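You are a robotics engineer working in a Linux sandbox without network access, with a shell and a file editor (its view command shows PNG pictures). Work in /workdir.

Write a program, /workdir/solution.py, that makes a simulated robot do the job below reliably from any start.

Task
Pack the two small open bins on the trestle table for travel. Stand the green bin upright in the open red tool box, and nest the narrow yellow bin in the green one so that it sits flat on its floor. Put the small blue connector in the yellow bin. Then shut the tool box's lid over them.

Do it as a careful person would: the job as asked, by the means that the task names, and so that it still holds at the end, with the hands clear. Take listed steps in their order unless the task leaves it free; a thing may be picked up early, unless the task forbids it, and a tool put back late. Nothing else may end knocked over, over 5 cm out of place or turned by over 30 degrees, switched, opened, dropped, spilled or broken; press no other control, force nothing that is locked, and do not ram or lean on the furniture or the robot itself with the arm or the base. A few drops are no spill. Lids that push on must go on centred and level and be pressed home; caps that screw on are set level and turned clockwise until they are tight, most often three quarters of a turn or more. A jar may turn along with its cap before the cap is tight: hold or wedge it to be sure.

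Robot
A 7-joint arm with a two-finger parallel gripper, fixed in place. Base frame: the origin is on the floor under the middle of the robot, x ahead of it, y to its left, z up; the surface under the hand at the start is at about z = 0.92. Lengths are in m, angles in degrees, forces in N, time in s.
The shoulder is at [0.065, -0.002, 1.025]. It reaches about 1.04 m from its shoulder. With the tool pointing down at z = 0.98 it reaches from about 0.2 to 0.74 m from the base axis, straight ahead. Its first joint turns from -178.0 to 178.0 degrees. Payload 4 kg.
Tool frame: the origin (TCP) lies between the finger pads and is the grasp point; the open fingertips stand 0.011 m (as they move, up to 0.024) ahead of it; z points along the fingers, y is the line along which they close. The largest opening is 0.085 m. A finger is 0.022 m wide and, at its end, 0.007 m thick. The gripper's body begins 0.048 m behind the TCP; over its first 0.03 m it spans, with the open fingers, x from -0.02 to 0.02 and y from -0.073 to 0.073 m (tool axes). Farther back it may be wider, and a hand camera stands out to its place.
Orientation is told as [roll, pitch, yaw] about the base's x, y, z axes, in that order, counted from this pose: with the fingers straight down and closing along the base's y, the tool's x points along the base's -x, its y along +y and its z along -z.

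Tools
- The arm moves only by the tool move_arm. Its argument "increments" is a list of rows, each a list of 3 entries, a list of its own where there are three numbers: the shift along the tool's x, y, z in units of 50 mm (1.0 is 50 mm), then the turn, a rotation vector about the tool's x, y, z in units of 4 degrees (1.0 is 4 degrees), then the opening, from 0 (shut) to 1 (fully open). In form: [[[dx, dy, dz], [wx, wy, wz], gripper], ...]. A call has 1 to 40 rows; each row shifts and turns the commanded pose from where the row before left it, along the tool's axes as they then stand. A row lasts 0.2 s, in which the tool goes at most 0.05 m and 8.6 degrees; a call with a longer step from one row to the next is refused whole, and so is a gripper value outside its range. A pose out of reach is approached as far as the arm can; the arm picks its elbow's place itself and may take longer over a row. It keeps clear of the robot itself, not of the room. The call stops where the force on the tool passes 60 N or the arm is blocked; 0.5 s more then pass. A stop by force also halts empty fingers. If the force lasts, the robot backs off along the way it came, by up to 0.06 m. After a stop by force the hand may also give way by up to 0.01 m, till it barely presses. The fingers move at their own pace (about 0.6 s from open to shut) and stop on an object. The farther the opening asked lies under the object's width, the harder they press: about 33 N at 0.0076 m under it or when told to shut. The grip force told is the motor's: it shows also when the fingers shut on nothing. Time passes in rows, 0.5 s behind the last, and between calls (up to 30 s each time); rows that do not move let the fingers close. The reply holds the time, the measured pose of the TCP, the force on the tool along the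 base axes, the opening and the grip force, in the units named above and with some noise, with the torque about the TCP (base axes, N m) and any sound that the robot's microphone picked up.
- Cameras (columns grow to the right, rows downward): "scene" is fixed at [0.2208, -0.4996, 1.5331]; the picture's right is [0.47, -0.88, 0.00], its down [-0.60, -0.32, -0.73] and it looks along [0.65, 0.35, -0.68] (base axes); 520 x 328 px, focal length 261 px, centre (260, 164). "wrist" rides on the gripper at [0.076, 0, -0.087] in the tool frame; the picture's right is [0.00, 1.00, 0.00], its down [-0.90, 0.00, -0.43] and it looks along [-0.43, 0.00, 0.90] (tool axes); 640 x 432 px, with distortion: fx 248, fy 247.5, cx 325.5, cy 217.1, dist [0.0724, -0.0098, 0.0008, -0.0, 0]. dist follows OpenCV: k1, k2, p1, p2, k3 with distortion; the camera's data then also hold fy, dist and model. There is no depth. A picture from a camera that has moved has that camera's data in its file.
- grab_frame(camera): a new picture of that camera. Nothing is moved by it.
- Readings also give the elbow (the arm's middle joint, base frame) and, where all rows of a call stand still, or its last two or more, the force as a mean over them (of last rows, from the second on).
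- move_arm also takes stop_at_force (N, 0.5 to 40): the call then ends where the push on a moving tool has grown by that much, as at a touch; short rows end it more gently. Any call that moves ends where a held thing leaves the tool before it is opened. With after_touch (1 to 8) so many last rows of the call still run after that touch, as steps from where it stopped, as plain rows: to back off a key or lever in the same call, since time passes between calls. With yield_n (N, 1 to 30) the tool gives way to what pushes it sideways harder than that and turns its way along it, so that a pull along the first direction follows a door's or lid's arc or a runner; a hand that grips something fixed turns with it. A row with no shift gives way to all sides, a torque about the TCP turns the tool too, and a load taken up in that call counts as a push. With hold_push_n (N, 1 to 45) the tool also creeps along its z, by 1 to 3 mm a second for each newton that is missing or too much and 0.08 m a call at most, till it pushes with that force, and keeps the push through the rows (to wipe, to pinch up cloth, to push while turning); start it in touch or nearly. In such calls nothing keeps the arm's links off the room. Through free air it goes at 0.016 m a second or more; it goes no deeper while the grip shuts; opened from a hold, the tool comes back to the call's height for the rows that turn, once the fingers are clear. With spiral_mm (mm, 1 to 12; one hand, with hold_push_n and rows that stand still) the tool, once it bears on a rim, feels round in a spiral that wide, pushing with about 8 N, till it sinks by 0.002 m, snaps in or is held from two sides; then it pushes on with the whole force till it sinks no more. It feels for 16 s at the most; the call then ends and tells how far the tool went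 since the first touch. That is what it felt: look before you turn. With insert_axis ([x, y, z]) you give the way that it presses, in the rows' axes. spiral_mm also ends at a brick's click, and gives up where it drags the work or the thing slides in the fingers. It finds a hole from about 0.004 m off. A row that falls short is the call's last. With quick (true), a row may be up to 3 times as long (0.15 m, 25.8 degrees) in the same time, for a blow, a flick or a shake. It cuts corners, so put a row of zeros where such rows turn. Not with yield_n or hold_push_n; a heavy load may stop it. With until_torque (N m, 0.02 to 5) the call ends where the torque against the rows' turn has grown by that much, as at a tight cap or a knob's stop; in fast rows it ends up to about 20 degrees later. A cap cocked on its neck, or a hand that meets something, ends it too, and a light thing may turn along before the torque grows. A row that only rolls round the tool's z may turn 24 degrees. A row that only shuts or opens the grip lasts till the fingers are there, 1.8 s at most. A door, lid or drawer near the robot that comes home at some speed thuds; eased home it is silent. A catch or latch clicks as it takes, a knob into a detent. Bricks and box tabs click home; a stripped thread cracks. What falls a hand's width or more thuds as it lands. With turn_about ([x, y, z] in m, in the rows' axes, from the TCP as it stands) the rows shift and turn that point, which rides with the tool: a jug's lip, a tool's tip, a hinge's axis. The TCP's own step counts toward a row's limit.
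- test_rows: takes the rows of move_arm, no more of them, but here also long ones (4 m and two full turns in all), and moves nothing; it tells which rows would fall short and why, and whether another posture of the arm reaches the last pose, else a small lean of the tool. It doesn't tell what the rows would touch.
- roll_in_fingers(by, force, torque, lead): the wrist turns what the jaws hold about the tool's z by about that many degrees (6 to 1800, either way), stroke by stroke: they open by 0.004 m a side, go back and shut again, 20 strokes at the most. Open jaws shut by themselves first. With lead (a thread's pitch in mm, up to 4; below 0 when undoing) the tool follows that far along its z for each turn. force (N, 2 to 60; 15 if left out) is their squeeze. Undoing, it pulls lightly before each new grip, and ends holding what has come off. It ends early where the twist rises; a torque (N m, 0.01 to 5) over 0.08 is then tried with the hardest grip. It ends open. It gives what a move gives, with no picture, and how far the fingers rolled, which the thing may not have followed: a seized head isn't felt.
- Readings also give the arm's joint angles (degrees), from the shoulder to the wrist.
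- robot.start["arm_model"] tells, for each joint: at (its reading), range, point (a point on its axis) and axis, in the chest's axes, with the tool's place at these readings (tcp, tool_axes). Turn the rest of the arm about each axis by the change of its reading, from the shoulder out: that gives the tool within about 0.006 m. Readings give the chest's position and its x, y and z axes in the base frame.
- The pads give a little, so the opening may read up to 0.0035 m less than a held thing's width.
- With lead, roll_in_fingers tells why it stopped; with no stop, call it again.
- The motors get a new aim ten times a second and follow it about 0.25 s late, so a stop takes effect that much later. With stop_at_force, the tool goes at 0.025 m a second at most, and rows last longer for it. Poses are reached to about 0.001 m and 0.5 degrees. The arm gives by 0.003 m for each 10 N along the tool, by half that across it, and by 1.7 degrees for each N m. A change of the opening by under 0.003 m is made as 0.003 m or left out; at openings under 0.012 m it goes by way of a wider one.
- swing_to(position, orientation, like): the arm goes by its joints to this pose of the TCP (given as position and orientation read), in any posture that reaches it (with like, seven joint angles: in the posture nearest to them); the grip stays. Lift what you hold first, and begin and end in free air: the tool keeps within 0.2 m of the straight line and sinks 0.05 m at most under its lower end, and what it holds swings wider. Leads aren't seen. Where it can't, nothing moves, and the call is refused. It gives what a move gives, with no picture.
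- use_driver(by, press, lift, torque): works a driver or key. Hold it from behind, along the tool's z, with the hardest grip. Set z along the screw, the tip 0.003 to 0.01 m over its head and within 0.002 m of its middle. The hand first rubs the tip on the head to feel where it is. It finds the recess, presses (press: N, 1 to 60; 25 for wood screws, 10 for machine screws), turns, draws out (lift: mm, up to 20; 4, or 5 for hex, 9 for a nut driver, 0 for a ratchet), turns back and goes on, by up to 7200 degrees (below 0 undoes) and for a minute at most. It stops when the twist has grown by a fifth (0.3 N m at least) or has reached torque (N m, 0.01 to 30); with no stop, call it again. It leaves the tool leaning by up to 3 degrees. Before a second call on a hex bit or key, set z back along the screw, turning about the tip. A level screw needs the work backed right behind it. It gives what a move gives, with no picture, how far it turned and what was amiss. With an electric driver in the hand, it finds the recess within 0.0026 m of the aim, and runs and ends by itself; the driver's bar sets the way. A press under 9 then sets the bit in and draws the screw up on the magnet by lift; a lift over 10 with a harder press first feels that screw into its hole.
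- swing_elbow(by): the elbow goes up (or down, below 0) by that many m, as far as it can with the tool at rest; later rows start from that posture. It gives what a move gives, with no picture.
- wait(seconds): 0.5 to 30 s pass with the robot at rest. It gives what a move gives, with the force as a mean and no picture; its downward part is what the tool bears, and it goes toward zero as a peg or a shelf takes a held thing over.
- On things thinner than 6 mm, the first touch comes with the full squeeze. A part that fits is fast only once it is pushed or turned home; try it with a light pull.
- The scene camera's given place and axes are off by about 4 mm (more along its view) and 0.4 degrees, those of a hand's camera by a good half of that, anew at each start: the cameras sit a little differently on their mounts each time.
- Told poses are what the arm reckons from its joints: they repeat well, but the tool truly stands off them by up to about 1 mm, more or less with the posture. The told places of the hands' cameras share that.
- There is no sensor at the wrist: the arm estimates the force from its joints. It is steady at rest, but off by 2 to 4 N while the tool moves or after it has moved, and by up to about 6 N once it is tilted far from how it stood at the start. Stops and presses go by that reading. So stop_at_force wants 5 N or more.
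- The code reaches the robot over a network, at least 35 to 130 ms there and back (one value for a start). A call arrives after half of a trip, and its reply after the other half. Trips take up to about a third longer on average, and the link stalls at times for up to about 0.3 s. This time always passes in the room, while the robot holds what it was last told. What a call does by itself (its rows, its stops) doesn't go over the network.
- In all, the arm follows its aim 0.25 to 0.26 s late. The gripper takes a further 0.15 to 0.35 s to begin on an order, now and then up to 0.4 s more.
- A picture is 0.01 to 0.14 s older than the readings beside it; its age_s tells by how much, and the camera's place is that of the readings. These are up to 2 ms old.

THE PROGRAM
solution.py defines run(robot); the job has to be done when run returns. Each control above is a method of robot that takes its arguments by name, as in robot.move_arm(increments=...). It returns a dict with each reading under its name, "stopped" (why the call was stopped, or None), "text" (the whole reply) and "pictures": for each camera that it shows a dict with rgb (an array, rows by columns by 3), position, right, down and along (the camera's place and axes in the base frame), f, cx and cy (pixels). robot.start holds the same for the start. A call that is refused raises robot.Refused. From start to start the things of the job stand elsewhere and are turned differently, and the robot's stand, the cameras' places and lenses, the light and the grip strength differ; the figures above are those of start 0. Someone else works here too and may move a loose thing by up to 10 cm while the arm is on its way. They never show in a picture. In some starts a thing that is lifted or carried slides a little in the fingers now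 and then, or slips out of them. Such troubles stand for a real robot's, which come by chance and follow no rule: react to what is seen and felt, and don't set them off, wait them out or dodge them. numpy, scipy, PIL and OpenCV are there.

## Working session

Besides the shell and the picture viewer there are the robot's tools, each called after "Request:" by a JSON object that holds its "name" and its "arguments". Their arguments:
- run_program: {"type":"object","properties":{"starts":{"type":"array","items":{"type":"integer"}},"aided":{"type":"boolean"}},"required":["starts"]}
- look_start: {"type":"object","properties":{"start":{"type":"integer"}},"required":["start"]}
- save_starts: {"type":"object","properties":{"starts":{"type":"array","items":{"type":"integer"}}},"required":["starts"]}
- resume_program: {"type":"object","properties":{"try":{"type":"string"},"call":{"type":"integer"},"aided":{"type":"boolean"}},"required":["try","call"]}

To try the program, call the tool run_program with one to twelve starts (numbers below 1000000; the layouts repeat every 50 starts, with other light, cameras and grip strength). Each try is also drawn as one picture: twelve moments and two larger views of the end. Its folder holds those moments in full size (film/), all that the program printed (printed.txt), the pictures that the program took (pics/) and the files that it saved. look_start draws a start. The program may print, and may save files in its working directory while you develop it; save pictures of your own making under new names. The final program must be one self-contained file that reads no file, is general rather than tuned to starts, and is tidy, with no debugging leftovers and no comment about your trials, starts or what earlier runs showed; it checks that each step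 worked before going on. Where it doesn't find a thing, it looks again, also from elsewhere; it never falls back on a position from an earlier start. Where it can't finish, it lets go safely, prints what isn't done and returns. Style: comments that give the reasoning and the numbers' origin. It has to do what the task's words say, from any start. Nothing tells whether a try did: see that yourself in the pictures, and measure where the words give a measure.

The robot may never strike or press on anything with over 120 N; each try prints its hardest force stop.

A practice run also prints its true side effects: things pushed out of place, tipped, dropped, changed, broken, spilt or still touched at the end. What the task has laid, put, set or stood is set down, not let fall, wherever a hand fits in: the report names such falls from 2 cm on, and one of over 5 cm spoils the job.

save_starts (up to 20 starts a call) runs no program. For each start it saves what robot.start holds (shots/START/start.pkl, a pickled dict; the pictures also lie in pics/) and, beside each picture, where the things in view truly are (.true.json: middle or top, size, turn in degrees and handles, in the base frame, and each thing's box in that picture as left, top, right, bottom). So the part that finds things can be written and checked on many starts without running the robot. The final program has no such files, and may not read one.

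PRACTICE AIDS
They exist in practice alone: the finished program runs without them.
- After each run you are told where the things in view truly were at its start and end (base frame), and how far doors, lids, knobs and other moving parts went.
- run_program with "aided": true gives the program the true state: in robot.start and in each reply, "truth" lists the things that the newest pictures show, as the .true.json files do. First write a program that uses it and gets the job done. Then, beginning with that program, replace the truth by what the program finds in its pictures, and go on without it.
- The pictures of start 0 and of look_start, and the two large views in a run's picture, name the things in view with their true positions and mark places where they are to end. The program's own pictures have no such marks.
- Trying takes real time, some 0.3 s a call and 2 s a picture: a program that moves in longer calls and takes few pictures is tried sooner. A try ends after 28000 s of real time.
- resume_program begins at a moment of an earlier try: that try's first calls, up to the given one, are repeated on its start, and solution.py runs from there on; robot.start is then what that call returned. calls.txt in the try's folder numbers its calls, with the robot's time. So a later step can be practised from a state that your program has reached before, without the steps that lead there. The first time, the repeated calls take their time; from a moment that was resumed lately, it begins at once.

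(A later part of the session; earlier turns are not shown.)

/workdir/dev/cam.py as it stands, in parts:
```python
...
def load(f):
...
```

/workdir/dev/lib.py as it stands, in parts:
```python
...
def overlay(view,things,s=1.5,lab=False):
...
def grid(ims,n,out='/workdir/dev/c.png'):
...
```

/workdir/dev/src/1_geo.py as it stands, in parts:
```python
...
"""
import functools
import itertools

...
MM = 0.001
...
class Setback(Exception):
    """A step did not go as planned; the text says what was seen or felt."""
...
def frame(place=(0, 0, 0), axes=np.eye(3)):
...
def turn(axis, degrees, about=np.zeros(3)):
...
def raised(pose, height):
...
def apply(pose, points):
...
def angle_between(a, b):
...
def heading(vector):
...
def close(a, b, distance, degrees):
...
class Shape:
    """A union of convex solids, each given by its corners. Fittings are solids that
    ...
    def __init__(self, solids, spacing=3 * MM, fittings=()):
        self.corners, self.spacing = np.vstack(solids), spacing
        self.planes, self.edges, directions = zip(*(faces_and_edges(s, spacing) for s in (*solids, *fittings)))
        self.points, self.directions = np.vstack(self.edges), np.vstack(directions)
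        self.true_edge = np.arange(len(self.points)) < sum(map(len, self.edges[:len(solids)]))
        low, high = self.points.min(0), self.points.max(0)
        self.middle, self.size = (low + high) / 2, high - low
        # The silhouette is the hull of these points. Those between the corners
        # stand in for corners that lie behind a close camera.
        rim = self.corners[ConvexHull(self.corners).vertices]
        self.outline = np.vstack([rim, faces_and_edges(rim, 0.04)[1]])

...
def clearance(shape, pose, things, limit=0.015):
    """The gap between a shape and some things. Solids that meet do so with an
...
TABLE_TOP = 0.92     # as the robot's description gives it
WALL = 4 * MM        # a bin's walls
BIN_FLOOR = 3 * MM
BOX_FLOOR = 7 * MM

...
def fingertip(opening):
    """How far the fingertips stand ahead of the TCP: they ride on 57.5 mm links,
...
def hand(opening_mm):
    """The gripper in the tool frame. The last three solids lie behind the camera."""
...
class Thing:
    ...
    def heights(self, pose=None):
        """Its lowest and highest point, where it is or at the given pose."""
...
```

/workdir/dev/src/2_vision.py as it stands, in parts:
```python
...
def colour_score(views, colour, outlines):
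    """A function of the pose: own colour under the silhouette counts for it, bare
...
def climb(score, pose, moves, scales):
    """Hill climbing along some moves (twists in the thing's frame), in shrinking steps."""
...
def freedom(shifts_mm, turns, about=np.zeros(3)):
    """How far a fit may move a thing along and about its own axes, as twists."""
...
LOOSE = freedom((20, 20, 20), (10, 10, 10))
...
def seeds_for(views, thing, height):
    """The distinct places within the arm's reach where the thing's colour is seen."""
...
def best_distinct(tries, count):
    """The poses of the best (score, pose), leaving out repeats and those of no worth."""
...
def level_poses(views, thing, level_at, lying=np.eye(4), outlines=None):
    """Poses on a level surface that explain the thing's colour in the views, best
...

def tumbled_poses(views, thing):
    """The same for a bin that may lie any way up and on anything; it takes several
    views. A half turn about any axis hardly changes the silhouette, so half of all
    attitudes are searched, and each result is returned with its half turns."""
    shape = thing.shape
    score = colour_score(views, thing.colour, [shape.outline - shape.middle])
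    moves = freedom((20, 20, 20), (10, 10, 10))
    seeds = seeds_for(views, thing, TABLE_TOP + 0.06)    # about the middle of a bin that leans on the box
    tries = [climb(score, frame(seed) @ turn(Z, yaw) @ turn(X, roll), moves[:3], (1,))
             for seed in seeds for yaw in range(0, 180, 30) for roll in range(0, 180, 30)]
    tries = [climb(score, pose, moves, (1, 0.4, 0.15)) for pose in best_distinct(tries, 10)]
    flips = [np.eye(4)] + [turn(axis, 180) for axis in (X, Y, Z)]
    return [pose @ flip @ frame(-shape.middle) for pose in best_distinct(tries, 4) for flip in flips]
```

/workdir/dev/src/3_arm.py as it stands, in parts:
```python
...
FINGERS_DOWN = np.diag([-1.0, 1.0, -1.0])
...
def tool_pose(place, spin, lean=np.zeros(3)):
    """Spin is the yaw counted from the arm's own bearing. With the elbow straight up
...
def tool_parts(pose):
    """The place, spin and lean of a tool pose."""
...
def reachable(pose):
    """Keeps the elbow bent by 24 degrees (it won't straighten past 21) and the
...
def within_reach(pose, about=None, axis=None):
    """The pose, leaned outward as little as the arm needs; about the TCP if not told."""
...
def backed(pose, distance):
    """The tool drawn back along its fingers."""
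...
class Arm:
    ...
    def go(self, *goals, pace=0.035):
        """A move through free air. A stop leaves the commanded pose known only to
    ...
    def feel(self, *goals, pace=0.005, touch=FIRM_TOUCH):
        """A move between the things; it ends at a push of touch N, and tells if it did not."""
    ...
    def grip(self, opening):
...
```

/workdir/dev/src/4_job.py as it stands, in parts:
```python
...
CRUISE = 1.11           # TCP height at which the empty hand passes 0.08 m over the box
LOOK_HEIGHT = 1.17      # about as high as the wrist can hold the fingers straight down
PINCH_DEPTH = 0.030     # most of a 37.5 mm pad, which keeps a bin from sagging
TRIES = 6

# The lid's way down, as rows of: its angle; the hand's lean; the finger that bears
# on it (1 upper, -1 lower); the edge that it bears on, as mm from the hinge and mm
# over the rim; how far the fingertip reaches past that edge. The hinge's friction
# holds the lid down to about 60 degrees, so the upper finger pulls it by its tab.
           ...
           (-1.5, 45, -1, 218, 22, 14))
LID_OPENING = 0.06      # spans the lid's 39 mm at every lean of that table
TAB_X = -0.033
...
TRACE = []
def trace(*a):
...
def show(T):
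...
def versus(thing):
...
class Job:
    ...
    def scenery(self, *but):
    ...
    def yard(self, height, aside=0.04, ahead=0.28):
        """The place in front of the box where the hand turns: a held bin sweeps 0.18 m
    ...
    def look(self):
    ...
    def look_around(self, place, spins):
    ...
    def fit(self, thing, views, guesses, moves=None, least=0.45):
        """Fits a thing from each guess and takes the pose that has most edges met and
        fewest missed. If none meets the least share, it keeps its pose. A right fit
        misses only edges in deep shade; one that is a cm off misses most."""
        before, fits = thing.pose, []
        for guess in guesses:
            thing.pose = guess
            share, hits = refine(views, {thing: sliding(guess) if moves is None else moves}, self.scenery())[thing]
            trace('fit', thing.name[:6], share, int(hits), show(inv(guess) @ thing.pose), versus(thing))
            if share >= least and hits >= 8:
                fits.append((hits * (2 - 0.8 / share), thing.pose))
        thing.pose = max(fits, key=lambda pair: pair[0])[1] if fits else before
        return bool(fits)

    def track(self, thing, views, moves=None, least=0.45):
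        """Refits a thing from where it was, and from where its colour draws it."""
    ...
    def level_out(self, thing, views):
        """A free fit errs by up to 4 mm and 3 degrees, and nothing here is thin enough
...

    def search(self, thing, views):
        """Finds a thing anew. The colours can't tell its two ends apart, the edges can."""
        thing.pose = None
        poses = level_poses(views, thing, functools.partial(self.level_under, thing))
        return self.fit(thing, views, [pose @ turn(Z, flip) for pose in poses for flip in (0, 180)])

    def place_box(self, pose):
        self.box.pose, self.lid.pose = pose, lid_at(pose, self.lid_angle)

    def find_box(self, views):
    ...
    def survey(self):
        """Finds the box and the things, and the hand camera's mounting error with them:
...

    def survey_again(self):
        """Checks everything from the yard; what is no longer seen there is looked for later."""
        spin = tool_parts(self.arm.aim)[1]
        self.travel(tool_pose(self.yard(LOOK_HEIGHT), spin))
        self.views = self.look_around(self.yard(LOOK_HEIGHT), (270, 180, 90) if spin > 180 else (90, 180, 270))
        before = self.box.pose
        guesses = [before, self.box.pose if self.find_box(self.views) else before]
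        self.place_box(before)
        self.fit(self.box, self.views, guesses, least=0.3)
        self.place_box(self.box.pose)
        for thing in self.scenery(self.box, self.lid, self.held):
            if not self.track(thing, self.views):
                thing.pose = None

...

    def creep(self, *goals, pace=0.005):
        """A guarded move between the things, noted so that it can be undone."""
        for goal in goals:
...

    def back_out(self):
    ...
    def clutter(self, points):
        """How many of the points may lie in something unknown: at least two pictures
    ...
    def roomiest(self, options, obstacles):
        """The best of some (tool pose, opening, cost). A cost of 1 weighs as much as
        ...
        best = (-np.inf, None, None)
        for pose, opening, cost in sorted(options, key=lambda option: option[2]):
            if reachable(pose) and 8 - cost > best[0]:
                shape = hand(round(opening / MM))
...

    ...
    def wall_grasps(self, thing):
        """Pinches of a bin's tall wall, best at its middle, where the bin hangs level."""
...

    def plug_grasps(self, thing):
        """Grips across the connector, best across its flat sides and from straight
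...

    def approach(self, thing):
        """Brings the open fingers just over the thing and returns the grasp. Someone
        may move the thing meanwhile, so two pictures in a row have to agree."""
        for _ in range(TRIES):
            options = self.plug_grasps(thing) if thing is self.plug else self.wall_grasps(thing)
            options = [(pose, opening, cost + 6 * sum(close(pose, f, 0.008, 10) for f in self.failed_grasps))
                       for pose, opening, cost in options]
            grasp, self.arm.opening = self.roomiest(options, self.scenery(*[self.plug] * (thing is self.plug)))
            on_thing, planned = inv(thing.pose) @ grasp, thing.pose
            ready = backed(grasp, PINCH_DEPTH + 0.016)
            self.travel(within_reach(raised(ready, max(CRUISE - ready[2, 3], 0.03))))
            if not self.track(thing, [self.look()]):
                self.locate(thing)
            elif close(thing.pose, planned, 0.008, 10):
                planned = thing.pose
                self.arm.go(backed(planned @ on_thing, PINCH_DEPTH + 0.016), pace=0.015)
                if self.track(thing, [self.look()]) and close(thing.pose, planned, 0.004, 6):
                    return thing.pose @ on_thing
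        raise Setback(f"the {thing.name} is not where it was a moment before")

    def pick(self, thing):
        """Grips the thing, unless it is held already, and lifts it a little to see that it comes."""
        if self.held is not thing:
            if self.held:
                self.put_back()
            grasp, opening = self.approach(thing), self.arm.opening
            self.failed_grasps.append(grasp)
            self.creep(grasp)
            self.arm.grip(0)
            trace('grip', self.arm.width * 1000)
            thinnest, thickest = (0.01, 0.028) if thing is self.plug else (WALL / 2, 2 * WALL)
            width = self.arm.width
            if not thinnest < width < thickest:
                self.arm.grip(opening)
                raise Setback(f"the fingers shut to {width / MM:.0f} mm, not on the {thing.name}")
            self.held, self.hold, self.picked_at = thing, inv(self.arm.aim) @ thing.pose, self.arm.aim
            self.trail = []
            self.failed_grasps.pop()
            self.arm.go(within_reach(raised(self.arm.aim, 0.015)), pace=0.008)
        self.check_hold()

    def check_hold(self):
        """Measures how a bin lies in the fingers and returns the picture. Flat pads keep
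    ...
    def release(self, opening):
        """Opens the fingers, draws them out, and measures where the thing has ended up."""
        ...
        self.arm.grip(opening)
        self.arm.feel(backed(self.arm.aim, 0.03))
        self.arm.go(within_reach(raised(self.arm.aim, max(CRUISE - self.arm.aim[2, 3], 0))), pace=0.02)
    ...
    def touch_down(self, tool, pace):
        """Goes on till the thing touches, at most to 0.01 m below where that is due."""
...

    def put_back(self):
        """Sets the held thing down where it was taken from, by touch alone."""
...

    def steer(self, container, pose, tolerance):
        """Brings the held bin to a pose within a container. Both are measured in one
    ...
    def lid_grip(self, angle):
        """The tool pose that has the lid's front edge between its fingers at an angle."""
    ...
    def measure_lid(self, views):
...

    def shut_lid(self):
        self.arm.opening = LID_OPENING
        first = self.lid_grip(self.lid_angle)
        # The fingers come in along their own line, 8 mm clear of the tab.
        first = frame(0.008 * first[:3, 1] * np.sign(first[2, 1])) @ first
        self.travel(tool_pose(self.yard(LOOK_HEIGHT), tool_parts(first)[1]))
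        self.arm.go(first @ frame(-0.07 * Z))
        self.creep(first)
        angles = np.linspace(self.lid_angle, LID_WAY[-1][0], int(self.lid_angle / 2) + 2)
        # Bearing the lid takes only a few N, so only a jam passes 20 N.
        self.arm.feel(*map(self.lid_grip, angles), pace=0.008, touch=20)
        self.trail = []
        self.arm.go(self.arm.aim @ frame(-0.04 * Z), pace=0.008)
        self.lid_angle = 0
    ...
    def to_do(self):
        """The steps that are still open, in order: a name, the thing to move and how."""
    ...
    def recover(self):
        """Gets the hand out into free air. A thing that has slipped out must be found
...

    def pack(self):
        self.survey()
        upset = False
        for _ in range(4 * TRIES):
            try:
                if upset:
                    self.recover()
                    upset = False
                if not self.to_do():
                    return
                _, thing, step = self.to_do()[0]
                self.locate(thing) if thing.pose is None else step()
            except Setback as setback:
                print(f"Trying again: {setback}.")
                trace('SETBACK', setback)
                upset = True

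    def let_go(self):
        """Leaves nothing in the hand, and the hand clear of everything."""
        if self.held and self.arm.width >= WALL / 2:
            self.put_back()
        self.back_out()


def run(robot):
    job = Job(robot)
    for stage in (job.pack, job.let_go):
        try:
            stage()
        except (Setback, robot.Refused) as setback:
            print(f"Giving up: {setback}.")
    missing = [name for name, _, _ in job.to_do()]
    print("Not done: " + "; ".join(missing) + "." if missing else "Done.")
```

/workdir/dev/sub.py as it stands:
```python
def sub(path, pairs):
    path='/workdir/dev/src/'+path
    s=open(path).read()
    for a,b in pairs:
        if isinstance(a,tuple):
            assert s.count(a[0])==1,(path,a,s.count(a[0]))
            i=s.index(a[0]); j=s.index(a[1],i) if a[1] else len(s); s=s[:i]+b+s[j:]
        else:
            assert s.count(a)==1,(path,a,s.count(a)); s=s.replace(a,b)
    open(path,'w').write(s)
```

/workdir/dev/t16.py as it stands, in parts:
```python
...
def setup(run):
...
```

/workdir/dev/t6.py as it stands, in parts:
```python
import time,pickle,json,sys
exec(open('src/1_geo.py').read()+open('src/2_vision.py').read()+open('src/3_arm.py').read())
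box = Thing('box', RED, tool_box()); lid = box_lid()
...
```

View /workdir/dev/c.png

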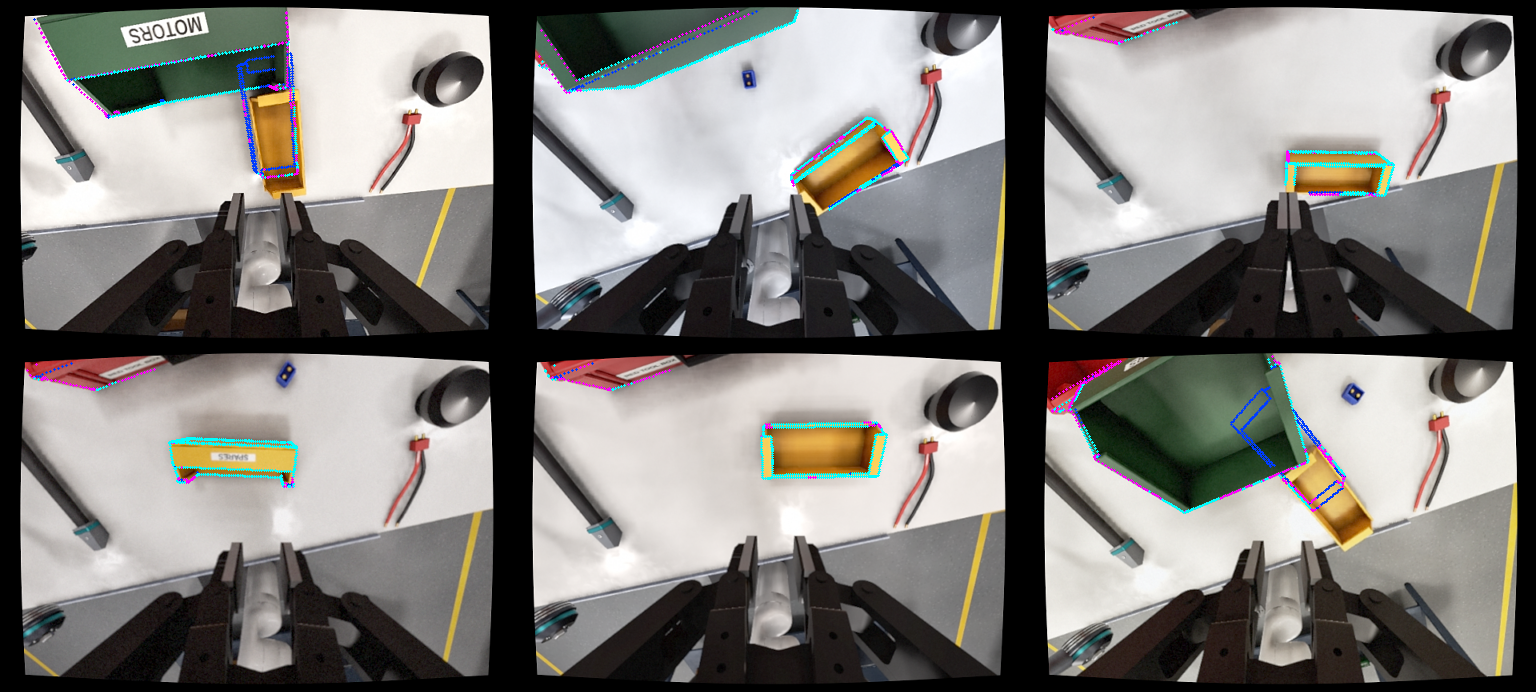

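```bash
cd /workdir/dev; cp -r src src_v2; python - <<'EOF'
from sub import sub
sub('1_geo.py',[
("import functools\n","import collections\nimport functools\n"),
("WALL = 4 * MM        # a bin's walls\n","WALL = 4 * MM        # a bin's walls\nLEDGE = 14 * MM      # the width of the ledges on its ends\n"),
])
sub('4_job.py',[
("TRIES = 6\n","""TRIES = 6
# Where to look from, as the yard's aside and ahead: the yard itself, over the box's
# front wall, and beside the yard on the side where nothing tall stands.
LOOKOUTS = ((0.04, 0.28), (0.04, 0.13), (0.24, 0.23))
"""),
("""                fits.append((hits * (2 - 0.8 / share), thing.pose))""","""                fits.append((3 * hits - 2 * (hits / share - hits), thing.pose))"""),
(("    def search(self","    def place_box"),'''    def search(self, thing, views, least=0.45):
        """Finds a thing that stands upright; the connector may lie on a side, too.
        The colours can't tell a thing's two ends apart, the edges can."""
        thing.pose = None
        sides = (np.eye(4), turn(X, 90), turn(Y, 90)) if thing is self.plug else (np.eye(4),)
        poses = [pose for lying in sides
                 for pose in level_poses(views, thing, functools.partial(self.level_under, thing), lying)]
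        guesses = [turn(Z, flip, apply(pose, thing.shape.middle)) @ pose for pose in poses for flip in (0, 180)]
        return self.fit(thing, views, guesses, least=least)

    def search_any_way_up(self, thing, views):
        """Finds a thing that may have fallen; its upright fit is one guess among others."""
        upright = [thing.pose] if self.search(thing, views) else []
        if thing is not self.plug and self.fit(thing, views, upright + tumbled_poses(views, thing), LOOSE):
            self.level_out(thing, views)
        return thing.pose is not None

'''),
(("    def survey_again(self","    def creep("),'''    def look_from(self, lookout):
        place, spin = self.yard(LOOK_HEIGHT, *lookout), tool_parts(self.arm.aim)[1]
        self.travel(within_reach(tool_pose(place, spin)))
        return self.look_around(place, (270, 180, 90, 30) if spin > 150 else (30, 90, 180, 270))

    def survey_again(self):
        """Checks everything from the yard. A thing that has moved is only taken as
        found if it clearly stands upright; else it is looked for when its turn comes."""
        self.views = self.look_from(LOOKOUTS[0])
        before = self.box.pose
        guesses = [before, self.box.pose if self.find_box(self.views) else before]
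        self.place_box(before)
        self.fit(self.box, self.views, guesses, least=0.3)
        self.measure_lid(self.views)
        for thing in (self.green, self.yellow, self.plug) if self.lid_angle > LID_SINKS else ():
            if thing is not self.held and (thing.pose is None or not self.track(thing, self.views)):
                self.search(thing, self.views, least=0.65)

    def locate(self, thing):
        """Looks for a thing from one lookout after the other. It takes two of them to
        see into the box well enough to tell which way up a bin lies there."""
        self.views = self.look_from(LOOKOUTS[0])
        for lookout in LOOKOUTS[1:]:
            self.views += self.look_from(lookout)
            if self.search_any_way_up(thing, self.views):
                return
        raise Setback(f"the {thing.name} is nowhere to be seen")

    # ---- moving about

    def safe_height(self, tool):
        """The TCP's height at which the hand and its load pass 0.05 m over the things:
        a bin then clears them even if it has slid to the end of the pads and sags."""
        lowest = apply(tool, hand(0).corners)[:, 2].min()
        if self.held:
            lowest = min(lowest, self.held.heights(tool @ self.hold)[0])
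        highest = max(thing.heights()[1] for thing in self.scenery(self.held, self.lid))
        return max(CRUISE, highest + 0.05 + tool[2, 3] - lowest)

    def travel(self, goal):
        """Goes up, across and down; wide turns are made in the yard."""
        (here, spin, lean), (there, new_spin, new_lean) = tool_parts(self.arm.aim), tool_parts(goal)
        height = max(here[2], there[2], self.safe_height(self.arm.aim), self.safe_height(goal))
        way = [tool_pose((*here[:2], height), spin, lean)]
        if abs(new_spin - spin) > 30:
            way += [tool_pose(self.yard(height), spin), tool_pose(self.yard(height), new_spin)]
        way += [tool_pose((*there[:2], height), new_spin, new_lean)]
        self.arm.go(*map(within_reach, way), goal)

'''),
("""            if reachable(pose) and 8 - cost > best[0]:""","""            if 8 - cost > best[0] and reachable(pose) and angle_between(pose[:3, 2], -Z) < STEEPEST:"""),
("TRIES = 6\n","STEEPEST = 52           # the hand's lean: half of a quarter turn and a little more\nTRIES = 6\n"),
("LID_OPENING = 0.06 ","LID_SINKS = 45          # under this angle the lid has sunk till it rests on something\nLID_OPENING = 0.06 "),
("    def plug_grasps(self",'''    def ledge_grasps(self, thing):
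        """Pinches across the ledge on either end, for a bin whose tall wall can't be
        reached. The hand may swivel there, by 45 degrees each way for a bin on its side."""
        length, width, height = thing.shape.corners.max(0)
        start = thing.shape.corners[thing.shape.corners[:, 2] > height - MM, 1].min()
        for end, along, swivel, depth, yaw in itertools.product(
                (1, -1), (0.15, 0.4, 0.65), (0, 23, -23, 45, -45), (0.025, 0.016), (90, -90)):
            point = frame((end * (length - LEDGE / 2), start + along * (width - start), height - WALL / 2))
            pose = thing.pose @ point @ turn(X, swivel) @ turn(Z, yaw) @ frame(axes=FINGERS_DOWN)
            pose = pose @ frame((depth - fingertip(LEDGE)) * Z)
            # The further the pinch is from the bin's middle, the more its weight twists it.
            cost = 8 + 2 * abs(along - 0.4) + (0.025 - depth) / MM / 4 + angle_between(pose[:3, 2], -Z) / 20
            yield pose, LEDGE + 0.016, cost + abs(tool_parts(pose)[1] - 180) / 180

    def plug_grasps(self'''),
(("    def approach(self","    def check_hold"),'''    def approach(self, thing):
        """Brings the open fingers just over the thing and returns the grasp. Someone
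        may move the thing meanwhile, so two pictures in a row have to agree."""
        kinds = (self.plug_grasps,) if thing is self.plug else (self.wall_grasps, self.ledge_grasps)
        for _ in range(TRIES):
            options = [(pose, opening, cost + 6 * sum(close(pose, f, 0.008, 10) for f in self.failed_grasps))
                       for kind in kinds for pose, opening, cost in kind(thing)]
            grasp, self.arm.opening = self.roomiest(options, self.scenery(*[self.plug] * (thing is self.plug)))
            on_thing, planned = inv(thing.pose) @ grasp, thing.pose
            ready = backed(grasp, STAND_OFF)
            self.travel(within_reach(raised(ready, max(CRUISE - ready[2, 3], 0.03))))
            view = self.look()
            if not self.track(thing, [view]) and not self.search(thing, [view], least=0.65):
                break
            if close(thing.pose, planned, 0.008, 10):
                planned = thing.pose
                self.arm.go(backed(planned @ on_thing, STAND_OFF), pace=0.015)
                if self.track(thing, [self.look()]) and close(thing.pose, planned, 0.004, 6):
                    return thing.pose @ on_thing
        raise Setback(f"the {thing.name} is not where it was a moment before")

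    def by_ledge(self, thing, hold):
        return thing is not self.plug and abs(hold[1, 0]) > 0.7

    def take(self, thing):
        """Grips the thing and lifts it a little, to see that it comes."""
        grasp, opening = self.approach(thing), self.arm.opening
        self.failed_grasps.append(grasp)
        self.creep(grasp)
        self.arm.grip(0)
        trace('grip', self.arm.width * 1000)
        width, hold = self.arm.width, inv(self.arm.aim) @ thing.pose
        thickest = 0.028 if thing is self.plug else WALL + (LEDGE if self.by_ledge(thing, hold) else WALL)
        if not WALL / 2 < width < thickest:
            self.arm.grip(opening)
            raise Setback(f"the fingers didn't shut on the {thing.name}")
        self.held, self.hold, self.picked_at, self.trail = thing, hold, self.arm.aim, []
        self.failed_grasps.pop()
        self.arm.go(within_reach(raised(self.arm.aim, 0.015)), pace=0.008)

    def pick(self, thing):
        """Gets the thing into the hand, in the grip that the later steps count on."""
        if self.held is None:
            self.take(thing)
        if self.held is not thing or self.by_ledge(thing, self.hold):
            name = self.held.name
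            self.put_down(self.bare_spot())
            raise Setback(f"the {name} had to be stood on the table first")
        self.check_hold()

'''),
("STEEPEST = 52 ","STAND_OFF = 0.046       # so far back from a grasp the fingertips are 16 mm clear of a wall\nSTEEPEST = 52 "),
("""                    self.put_back()
                    raise Setback(f"the {thing.name} couldn't""","""                    self.put_down(self.picked_at)
                    raise Setback(f"the {thing.name} couldn't"""),
("self.arm.feel(backed(self.arm.aim, 0.03))","self.arm.feel(backed(self.arm.aim, PINCH_DEPTH + 0.005))"),
(("    def put_back(self","    def steer("),'''    def bare_spot(self):
        """The tool pose that stands the held thing upright on bare table near the yard."""
        thing, options = self.held, []
        for aside, ahead, yaw in itertools.product((-0.1, -0.03, 0.04, 0.11), (0.22, 0.26, 0.3), range(0, 360, 30)):
            pose = frame(self.yard(TABLE_TOP, aside, ahead)) @ turn(Z, heading(self.box.pose[:3, 0]) + yaw)
            room = clearance(thing.shape, pose, self.scenery(thing), 0.03)
            if room > 0.005:
                tool = pose @ inv(self.hold)
                # A hand that leans back toward the robot folds the wrist; avoid that.
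                cost = (0.03 - room) / 0.005 + 0.1 * self.clutter(apply(pose, thing.shape.points))
                options.append((tool, self.arm.width + 0.009, cost - 2 * tool[0, 2]))
        return self.roomiest(options, self.scenery(thing))[0]

    def put_down(self, tool):
        """Sets the held thing down at a tool pose, by touch alone."""
        self.back_out()
        if not close(self.arm.aim, tool, 0.03, 10):
            self.travel(within_reach(raised(tool, 0.06)))
        self.touch_down(tool, pace=0.002)
        self.release(self.arm.width + 0.009)

'''),
(("    def shut_lid(self","        angles = np.linspace"),'''    def shut_lid(self):
        if self.lid_angle < LID_SINKS:
            raise Setback("something keeps the lid from going down")
        self.arm.opening = LID_OPENING
        self.travel(tool_pose(self.yard(LOOK_HEIGHT), tool_parts(self.lid_grip(self.lid_angle))[1]))
        if not self.fit(self.box, [self.look()], [self.box.pose], freedom((3, 3, 0.1), (0, 0, 1)), least=0.3):
            raise Setback("the red tool box is not where it was")
        # The fingers come in along their own line, 8 mm clear of the tab.
        first = self.lid_grip(self.lid_angle)
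        first = frame(0.008 * first[:3, 1] * np.sign(first[2, 1])) @ first
        self.arm.go(first @ frame(-0.07 * Z))
        self.creep(first)
'''),
(("    def pack(self","def run(robot)"),'''    def pack(self):
        """Does the first open step till none is left, or the same thing keeps going wrong."""
        self.survey()
        setbacks, upset = collections.Counter(), False
        for _ in range(5 * TRIES):
            try:
                if upset:
                    self.recover()
                    upset = False
                if not self.to_do():
                    return
                _, thing, step = self.to_do()[0]
                if thing.pose is None:
                    self.locate(thing)
                else:
                    step()
            except Setback as setback:
                setbacks[str(setback)] += 1
                trace('SETBACK', setback)
                if setbacks[str(setback)] == TRIES:
                    raise
                print(f"Trying again: {setback}.")
                upset = True

    def let_go(self):
        """Leaves nothing in the hand, and the hand clear of everything."""
        if self.held and self.arm.width >= WALL / 2:
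            self.put_down(self.picked_at)
        self.back_out()


'''),
])
EOF
cat > t17.py <<'EOF'
from t16 import *
for run in sys.argv[1:]:
    j,L,V,k=setup(run); lib.LOG=L[:V[2].call+1]; j.views=V
    thing=j.green if k<30 else j.yellow; thing.pose=None
    for t in (j.green,j.yellow,j.plug):
        if t is not thing: j.search(t,V[:3],0.65); print('   ',t.name,t.pose is not None,versus(t))
    t=time.time(); j.search_any_way_up(thing,V); print(run,versus(thing),'%.1f s'%(time.time()-t)); lib.TRACE.clear()
    t=time.time()
    try:
        g,o=j.roomiest([*j.wall_grasps(thing),*j.ledge_grasps(thing)],j.scenery())
        j.held,j.hold=thing,inv(g)@thing.pose; j.arm.width=0.014; print('   grasp',show(inv(j.hold)),j.by_ledge(thing,j.hold),tool_parts(g))
        if j.by_ledge(thing,j.hold): s=j.bare_spot(); print('   spot',show(s@j.hold),tool_parts(s))
    except Setback as e: print('   ',e)
    print('   ',lib.TRACE,'%.1f s'%(time.time()-t))
EOF
python t17.py 013_start{18,19,20} > /tmp/a.txt 2>&1 & python t17.py 013_start{24,26,27}; wait; cat /tmp/a.txt
```

```text
    green bin False 
    blue connector True err [1.3 0.1 -0.0] yaw 179.2 tilt 0.0/0
013_start24 err [-0.8 0.7 -19.1] yaw 180.0 tilt 78.3/90 21.9 s
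    there is no room for the hand
    [] 0.1 s
    yellow bin True err [1.3 0.6 0.5] yaw -0.6 tilt 0.0/0
    blue connector True err [3.8 -1.1 -0.0] yaw -179.6 tilt 0.0/0
013_start26 err [1.4 0.4 -1.0] yaw -0.1 tilt 126.5/127 11.8 s
    there is no room for the hand
    [] 0.0 s
    yellow bin True err [-1.3 0.6 0.4] yaw -0.1 tilt 0.0/0
    blue connector True err [0.0 0.2 -0.0] yaw 0.5 tilt 0.0/0
013_start27 err [-0.1 0.6 -0.8] yaw 0.1 tilt 37.2/37 12.7 s
   grasp [ -0.   73.   74.4  -0.  180.    0. ] False (array([ 0.42, -0.09,  0.98]), np.float64(103.5545703335603), array([ -0.02, -37.16,   0.  ]))
    ['26 roomiest room/cost/clutter/spin/lean [8.0 0.4 0.0 103.6 37.2] 24.00'] 0.0 s
    yellow bin True err [-0.9 -1.1 0.6] yaw 0.3 tilt 0.0/0
    blue connector True err [1.2 -0.2 -0.5] yaw -8.3 tilt 90.0/0
013_start18  15.9 s
Traceback (most recent call last):
  File "/workdir/dev/t17.py", line 10, in <module>
    g,o=j.roomiest([*j.wall_grasps(thing),*j.ledge_grasps(thing)],j.scenery())
                   ^^^^^^^^^^^^^^^^^^^^^^^^^^^^^^^^^^^^^^^^^^^^^^
  File "<string>", line 984, in wall_grasps
ValueError: matmul: Input operand 0 does not have enough dimensions (has 0, gufunc core with signature (n?,k),(k,m?)->(n?,m?) requires 1)
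```

```bash
cd /workdir/dev; cat > t18.py <<'EOF'
from t16 import *
ims=[]
for run in sys.argv[1:]:
    j,L,V,k=setup(run); lib.LOG=L[:V[2].call+1]; j.views=V
    thing=j.green if k<30 else j.yellow; thing.pose=None
    for t in (j.green,j.yellow):
        if t is not thing: lib.TRACE.clear(); j.search(t,V[:3],0.45); print([x.split()[3] for x in lib.TRACE])
    G=tumbled_poses(V[:3],thing); j.fit(thing,V[:3],G,LOOSE); right=thing.pose; lib.TRACE.clear()
    j.fit(thing,V,[right],LOOSE); print(lib.TRACE); lib.TRACE.clear()
    ims+=[overlay(v,j.things,0.6) for v in V[2:]]
    sc=colour_score(V,thing.colour,[thing.shape.outline]); print('right',sc(right),[colour_score([v],thing.colour,[thing.shape.outline])(right) for v in V])
    print(np.array(seeds_for(V,thing,TABLE_TOP+.06)))
    G=tumbled_poses(V,thing)
    for g in G[::4]: thing.pose=g; print(sc(g),versus(thing))
grid(ims,4)
EOF
python t18.py 013_start{18,24}
```

```text
['0.89', '0.47', '0.57', '0.89']
['26 fit green  0.81 1293 [0.1 -0.8 0.4 0.1 -0.0 -0.2] err [-1.6 -0.4 1.1] yaw 0.6 tilt 90.2/90']
right 67396.59912109375 [22342.599609375, 23490.5, 10935.099609375, 4130.0, 5113.0, 1385.39990234375]
[[0.52 0.01 0.98]
 [0.48 0.05 0.98]]
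65150.40087890625 err [7.4 2.0 -18.1] yaw 1.4 tilt 96.0/90
54773.09973144531 err [36.8 2.2 -11.2] yaw -0.1 tilt 20.1/90
53606.70007324219 err [32.7 5.6 -11.6] yaw 2.7 tilt 65.4/90
47792.100830078125 err [34.8 2.5 -56.2] yaw 0.0 tilt 165.1/90
['0.39', '0.15', '0.13', '0.38', '0.27', '0.41']
['49 fit yellow 0.90 1247 [0.1 0.5 0.3 0.3 -0.0 -0.8] err [0.2 -0.2 0.3] yaw 0.1 tilt 90.4/90']
right 25130.10009765625 [4572.7998046875, 4064.39990234375, 7249.2001953125, 3366.0, 2147.0, 3730.7001953125]
[[ 0.43 -0.09  0.98]
 [ 0.14 -0.39  0.98]
 [ 0.79 -0.62  0.98]
 [-0.1  -0.32  0.98]
 [ 0.46 -0.05  0.98]
 [ 0.11 -0.32  0.98]
 [ 0.23 -0.39  0.98]]
25899.2998046875 err [2.0 -0.4 -18.8] yaw 0.7 tilt 95.0/90
21586.0 err [6.2 -2.2 -24.4] yaw -0.6 tilt 23.5/90
21524.099975585938 err [3.4 -1.4 -14.1] yaw -0.3 tilt 25.6/90
```

View /workdir/dev/c.png

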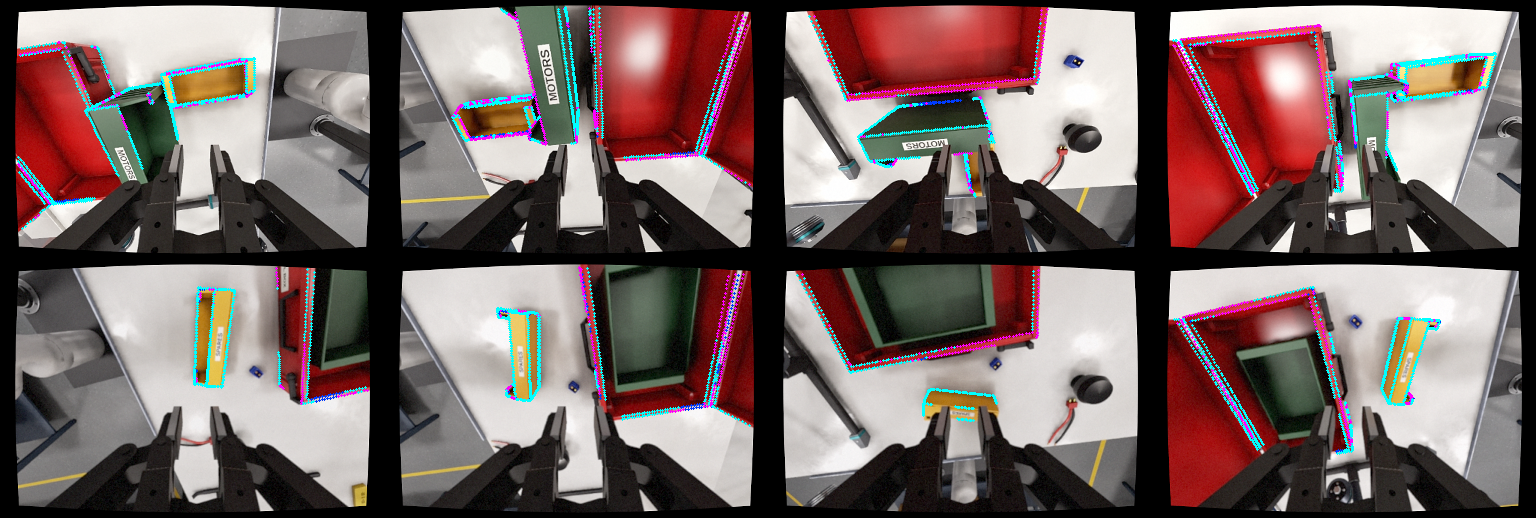

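```bash
cd /workdir/dev; python - <<'EOF'
from sub import sub
sub('1_geo.py',[("self.corners, self.spacing = np.vstack(solids), spacing","self.solids, self.corners, self.spacing = solids, np.vstack(solids), spacing")])
sub('2_vision.py',[
(("def tumbled_poses(",None),'''def tumbled_poses(views, thing):
    """The same for a bin that may lie any way up and on anything; it takes several
    views. A half turn about any axis hardly changes the convex silhouette, so that
    serves to search half of all attitudes, and the true one to try the half turns."""
    shape, moves = thing.shape, freedom((20, 20, 20), (10, 10, 10))
    score = colour_score(views, thing.colour, [shape.outline - shape.middle])
    seeds = seeds_for(views, thing, TABLE_TOP + 0.06)    # about the middle of a bin that leans on the box
    tries = [climb(score, frame(seed) @ turn(Z, yaw) @ turn(X, roll), moves[:3], (1,))
             for seed in seeds for yaw in range(0, 180, 30) for roll in range(0, 180, 30)]
    tries = [climb(score, pose, moves, (1, 0.4)) for pose in best_distinct(tries, 10)]
    score = colour_score(views, thing.colour, [solid - shape.middle for solid in shape.solids])
    flips = [np.eye(4)] + [turn(axis, 180) for axis in (X, Y, Z)]
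    tries = [climb(score, pose @ flip, moves, (0.4, 0.15)) for pose in best_distinct(tries, 3) for flip in flips]
    return [pose @ frame(-shape.middle) for pose in best_distinct(tries, 8)]
''')])
sub('4_job.py',[
(("    def search(self","    def place_box"),'''    def search(self, thing, views, least=0.45, sides=(np.eye(4),)):
        """Finds a thing that rests on something level, upright if no other sides are
        given. The colours can't tell its two ends apart, the edges can."""
        thing.pose = None
        poses = [pose for lying in sides
                 for pose in level_poses(views, thing, functools.partial(self.level_under, thing), lying)]
        guesses = [turn(Z, flip, apply(pose, thing.shape.middle)) @ pose for pose in poses for flip in (0, 180)]
        return self.fit(thing, views, guesses, least=least)

    def search_any_way_up(self, thing, views):
        """Finds a thing that may have fallen; its upright fit is one guess among others."""
        if thing is self.plug:
            return self.search(thing, views, sides=(np.eye(4), turn(X, 90), turn(Y, 90)))
        upright = [thing.pose] if self.search(thing, views) else []
        if self.fit(thing, views, upright + tumbled_poses(views, thing), LOOSE):
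            self.level_out(thing, views)
        return thing.pose is not None

'''),
("""        else:
            self.search(thing, views)

    def touch_down""","""        else:
            self.search_any_way_up(thing, views)

    def touch_down"""),
])
EOF
sed -i 's/lib.TRACE.clear()$/print("    ",[(x.split()[3],x.split()[4]) for x in lib.TRACE]); lib.TRACE.clear()/' t17.py
python t17.py 013_start{18,19,20} > /tmp/a.txt 2>&1 & python t17.py 013_start{24,26,27}; wait; cat /tmp/a.txt
```

```text
    green bin False 
    blue connector True err [1.3 0.1 -0.0] yaw 179.2 tilt 0.0/0
013_start24 err [0.0 -0.1 0.1] yaw 0.0 tilt 90.0/90 21.8 s
     [('0.72', '1065'), ('0.49', '669'), ('0.52', '709'), ('0.73', '1071'), ('0.89', '1006'), ('0.49', '579'), ('0.53', '615'), ('0.57', '642'), ('0.39', '164'), ('0.15', '50'), ('0.13', '42'), ('0.38', '160'), ('0.27', '76'), ('0.41', '128'), ('c', '0.78'), ('c', '0.78'), ('c', '0.78'), ('c', '0.78'), ('0.44', '557'), ('0.37', '483'), ('0.26', '336'), ('0.21', '276'), ('0.90', '1248'), ('0.72', '926'), ('0.47', '502'), ('0.49', '551'), ('0.38', '515'), ('0.31', '389'), ('0.41', '338'), ('0.38', '483'), ('0.87', '1211')]
    there is no room for the hand
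    [] 0.0 s
    yellow bin True err [1.3 0.6 0.5] yaw -0.6 tilt 0.0/0
    blue connector True err [3.8 -1.1 -0.0] yaw -179.6 tilt 0.0/0
013_start26 err [1.6 0.3 -0.8] yaw -0.1 tilt 126.6/127 10.2 s
     [('0.76', '914'), ('0.54', '697'), ('0.54', '694'), ('0.76', '914'), ('0.90', '1046'), ('0.59', '661'), ('0.53', '594'), ('0.90', '1046'), ('0.93', '683'), ('0.57', '408'), ('0.67', '481'), ('0.93', '682'), ('c', '0.81'), ('c', '0.81'), ('c', '0.81'), ('c', '0.81'), ('0.35', '394'), ('0.30', '341'), ('0.11', '133'), ('0.21', '231'), ('0.63', '441'), ('0.53', '239'), ('0.79', '656'), ('0.61', '430'), ('0.57', '377'), ('0.34', '294'), ('0.73', '582'), ('0.57', '255')]
    there is no room for the hand
    [] 0.0 s
    yellow bin True err [-1.3 0.6 0.4] yaw -0.1 tilt 0.0/0
    blue connector True err [0.0 0.2 -0.0] yaw 0.5 tilt 0.0/0
013_start27 err [-0.1 0.6 -0.8] yaw 0.1 tilt 37.2/37 8.5 s
     [('0.82', '1160'), ('0.47', '667'), ('0.42', '589'), ('0.81', '1157'), ('0.93', '1126'), ('0.61', '749'), ('0.62', '752'), ('0.93', '1126'), ('0.85', '532'), ('0.67', '416'), ('0.67', '415'), ('0.85', '532'), ('c', '0.86'), ('c', '0.85'), ('c', '0.85'), ('c', '0.86'), ('0.18', '271'), ('0.26', '335'), ('0.30', '394'), ('0.21', '309'), ('0.84', '984'), ('0.64', '810'), ('0.47', '764'), ('0.56', '671'), ('0.61', '687')]
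   grasp [ -0.   73.   74.4  -0.  180.    0. ] False (array([ 0.42, -0.09,  0.98]), np.float64(103.5532760556219), array([ -0.02, -37.15,   0.  ]))
    ['26 roomiest room/cost/clutter/spin/lean [8.0 0.4 0.0 103.6 37.2] 24.00'] 0.0 s
    yellow bin True err [-0.9 -1.1 0.6] yaw 0.3 tilt 0.0/0
    blue connector False 
013_start18 err [-1.9 0.1 0.2] yaw 0.7 tilt 90.0/90 11.9 s
     [('0.75', '1159'), ('0.52', '725'), ('0.52', '727'), ('0.75', '1160'), ('0.89', '1061'), ('0.57', '687'), ('0.58', '689'), ('0.89', '1061'), ('0.89', '641'), ('0.47', '337'), ('0.57', '402'), ('0.89', '641'), ('c', '0.57'), ('c', '0.58'), ('c', '0.58'), ('c', '0.57'), ('0.27', '356'), ('0.23', '331'), ('0.23', '322'), ('0.25', '323'), ('0.80', '1262'), ('0.46', '692'), ('0.44', '413'), ('0.33', '517'), ('0.19', '305'), ('0.17', '256'), ('0.25', '225'), ('0.21', '325'), ('0.77', '1222')]
   grasp [ -91.   -26.6   77.6 -100.8  100.8   41.8] True (array([ 0.46, -0.07,  1.02]), np.float64(191.85014860902402), array([  1.36, -44.98,   0.  ]))
   spot [378.8  99.  920.   -0.    0.  -89.7] (array([0.35, 0.19, 1.  ]), np.float64(327.25615201441474), array([  0.25, -45.  ,   0.  ]))
    ['26 roomiest room/cost/clutter/spin/lean [8.0 10.8 0.0 191.9 45.0] 30.00', '26 roomiest room/cost/clutter/spin/lean [8.0 -1.3 1.0 327.3 45.0] 23.00'] 0.4 s
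    yellow bin True err [0.1 0.1 0.4] yaw 0.2 tilt 0.0/0
    blue connector True err [0.7 0.1 0.0] yaw -0.2 tilt 0.0/0
013_start19 err [1.3 -0.7 0.1] yaw -0.0 tilt 0.4/0 13.9 s
     [('[8.0', '10.8'), ('[8.0', '-1.3'), ('0.81', '1132'), ('0.54', '744'), ('0.54', '743'), ('0.81', '1132'), ('0.86', '810'), ('0.53', '513'), ('0.54', '493'), ('0.50', '473'), ('0.86', '577'), ('0.43', '285'), ('0.62', '402'), ('0.72', '483'), ('c', '0.82'), ('c', '0.82'), ('c', '0.82'), ('c', '0.82'), ('0.17', '266'), ('0.15', '236'), ('0.07', '109'), ('0.07', '111'), ('0.82', '1390'), ('0.56', '832'), ('0.48', '763'), ('0.34', '407'), ('0.48', '818')]
   grasp [  0.   73.   74.4   0.  180.   -0. ] False (array([ 0.52, -0.12,  1.08]), np.float64(100.10215581552605), array([ 0.08, -0.35,  0.  ]))
    ['26 roomiest room/cost/clutter/spin/lean [8.0 0.4 2.0 100.1 0.4] 24.00'] 0.0 s
    yellow bin True err [-0.7 -0.6 0.6] yaw -0.1 tilt 0.0/0
    blue connector True err [1.0 -1.7 0.0] yaw -5.2 tilt 0.0/0
013_start20 err [-2.7 0.4 0.9] yaw 0.3 tilt 35.1/33 6.6 s
     [('[8.0', '0.4'), ('0.82', '1201'), ('0.51', '711'), ('0.50', '694'), ('0.82', '1206'), ('0.79', '983'), ('0.56', '711'), ('0.56', '712'), ('0.79', '981'), ('0.86', '596'), ('0.51', '349'), ('0.51', '348'), ('0.86', '596'), ('c', '0.85'), ('c', '0.84'), ('c', '0.84'), ('c', '0.85'), ('0.04', '24'), ('0.12', '64'), ('0.12', '63'), ('0.04', '20'), ('0.69', '161'), ('0.96', '605'), ('0.86', '542'), ('0.81', '488'), ('0.95', '602'), ('0.71', '347'), ('0.70', '336'), ('0.37', '286')]
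   grasp [  91.     2.6   77.6  100.8 -100.8   41.8] True (array([0.69, 0.01, 1.04]), np.float64(179.01926870468122), array([ 0.18, -9.92,  0.  ]))
   spot [419.6  48.5 920.    0.   -0.  150.1] (array([0.34, 0.09, 1.  ]), np.float64(221.9915681342917), array([ 39.02, -22.41,   0.  ]))
    ['26 roomiest room/cost/clutter/spin/lean [6.9 8.5 0.0 179.0 9.9] 30.00', '26 roomiest room/cost/clutter/spin/lean [8.0 -0.7 15.0 222.0 45.0] 23.00'] 0.4 s
```

```bash
cd /workdir/dev; cat > t19.py <<'EOF'
from lib import *
class R: start=pickle.load(open('/workdir/runs/013_start24/log.pkl','rb'))[0][2]
j=Job(R); t=j.yellow
for name,ly in (('tall down',turn(X,-90)),('low down',turn(X,90))):
  t.pose=frame((0.43,-0.06,0))@turn(Z,90 if name[0]=='t' else -90)@ly; t.pose=raised(t.pose,TABLE_TOP-t.heights()[0])
  print(name)
  for pose,o,c in j.ledge_grasps(t):
    lean=angle_between(pose[:3,2],-Z)
    if lean<52:
        sh=hand(round(o*1000)); rel=inv(t.pose)@pose
        if rel[0,3]>0 and rel[0,1]>0: print(show(rel)[:3],round(lean),reachable(pose),round(tool_parts(pose)[1]),'room %.1f'%(1000*clearance(sh,pose,[t])),'low %.1f'%(1000*(apply(pose,sh.corners)[:,2].min()-TABLE_TOP)),[ '%.0f'%(1000*clearance(Shape([s]),pose,[t])) for s in sh.solids[:12]])
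EOF
python t19.py
```

```text
tall down
[ 76.  -12.2  52.6] 45 False 357 room 8.0 low 22.7 ['8', '15', '10', '10', '15', '15', '8', '13', '10', '10', '15', '15']
[ 76.  -18.6  59. ] 45 False 357 room 8.0 low 29.0 ['8', '15', '12', '12', '15', '15', '8', '13', '12', '12', '15', '15']
[76.   1.8 52.6] 45 False 357 room 4.7 low 8.7 ['8', '15', '8', '8', '15', '15', '5', '10', '9', '8', '15', '15']
[76.  -4.6 59. ] 45 False 357 room 8.0 low 15.0 ['8', '15', '9', '9', '15', '15', '8', '11', '9', '9', '15', '15']
[76.  15.8 52.6] 45 False 357 room -1.6 low -5.3 ['8', '15', '8', '7', '15', '15', '-2', '-2', '9', '7', '15', '15']
[76.   9.4 59. ] 45 False 357 room -1.4 low 1.0 ['8', '15', '9', '8', '15', '15', '-2', '2', '9', '8', '15', '15']
low down
[ 76.  -13.   52.6] 45 False 203 room 4.4 low -2.5 ['8', '15', '8', '7', '15', '15', '4', '9', '9', '7', '14', '15']
[76.  -6.6 59. ] 45 False 204 room 7.5 low 3.8 ['8', '15', '9', '8', '15', '15', '8', '15', '9', '8', '13', '15']
[76.   1.  52.6] 45 False 203 room 0.0 low 11.5 ['8', '15', '8', '7', '15', '15', '8', '8', '5', '0', '6', '15']
[76.   7.4 59. ] 45 False 204 room 0.6 low 17.8 ['8', '15', '9', '8', '15', '15', '6', '6', '5', '1', '9', '15']
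[76.  15.  52.6] 45 False 203 room -0.6 low 25.5 ['8', '15', '8', '8', '15', '15', '-1', '-0', '-0', '-0', '5', '15']
[76.  21.4 59. ] 45 False 204 room -0.5 low 31.8 ['8', '15', '10', '10', '15', '15', '-1', '-1', '6', '6', '11', '15']
```

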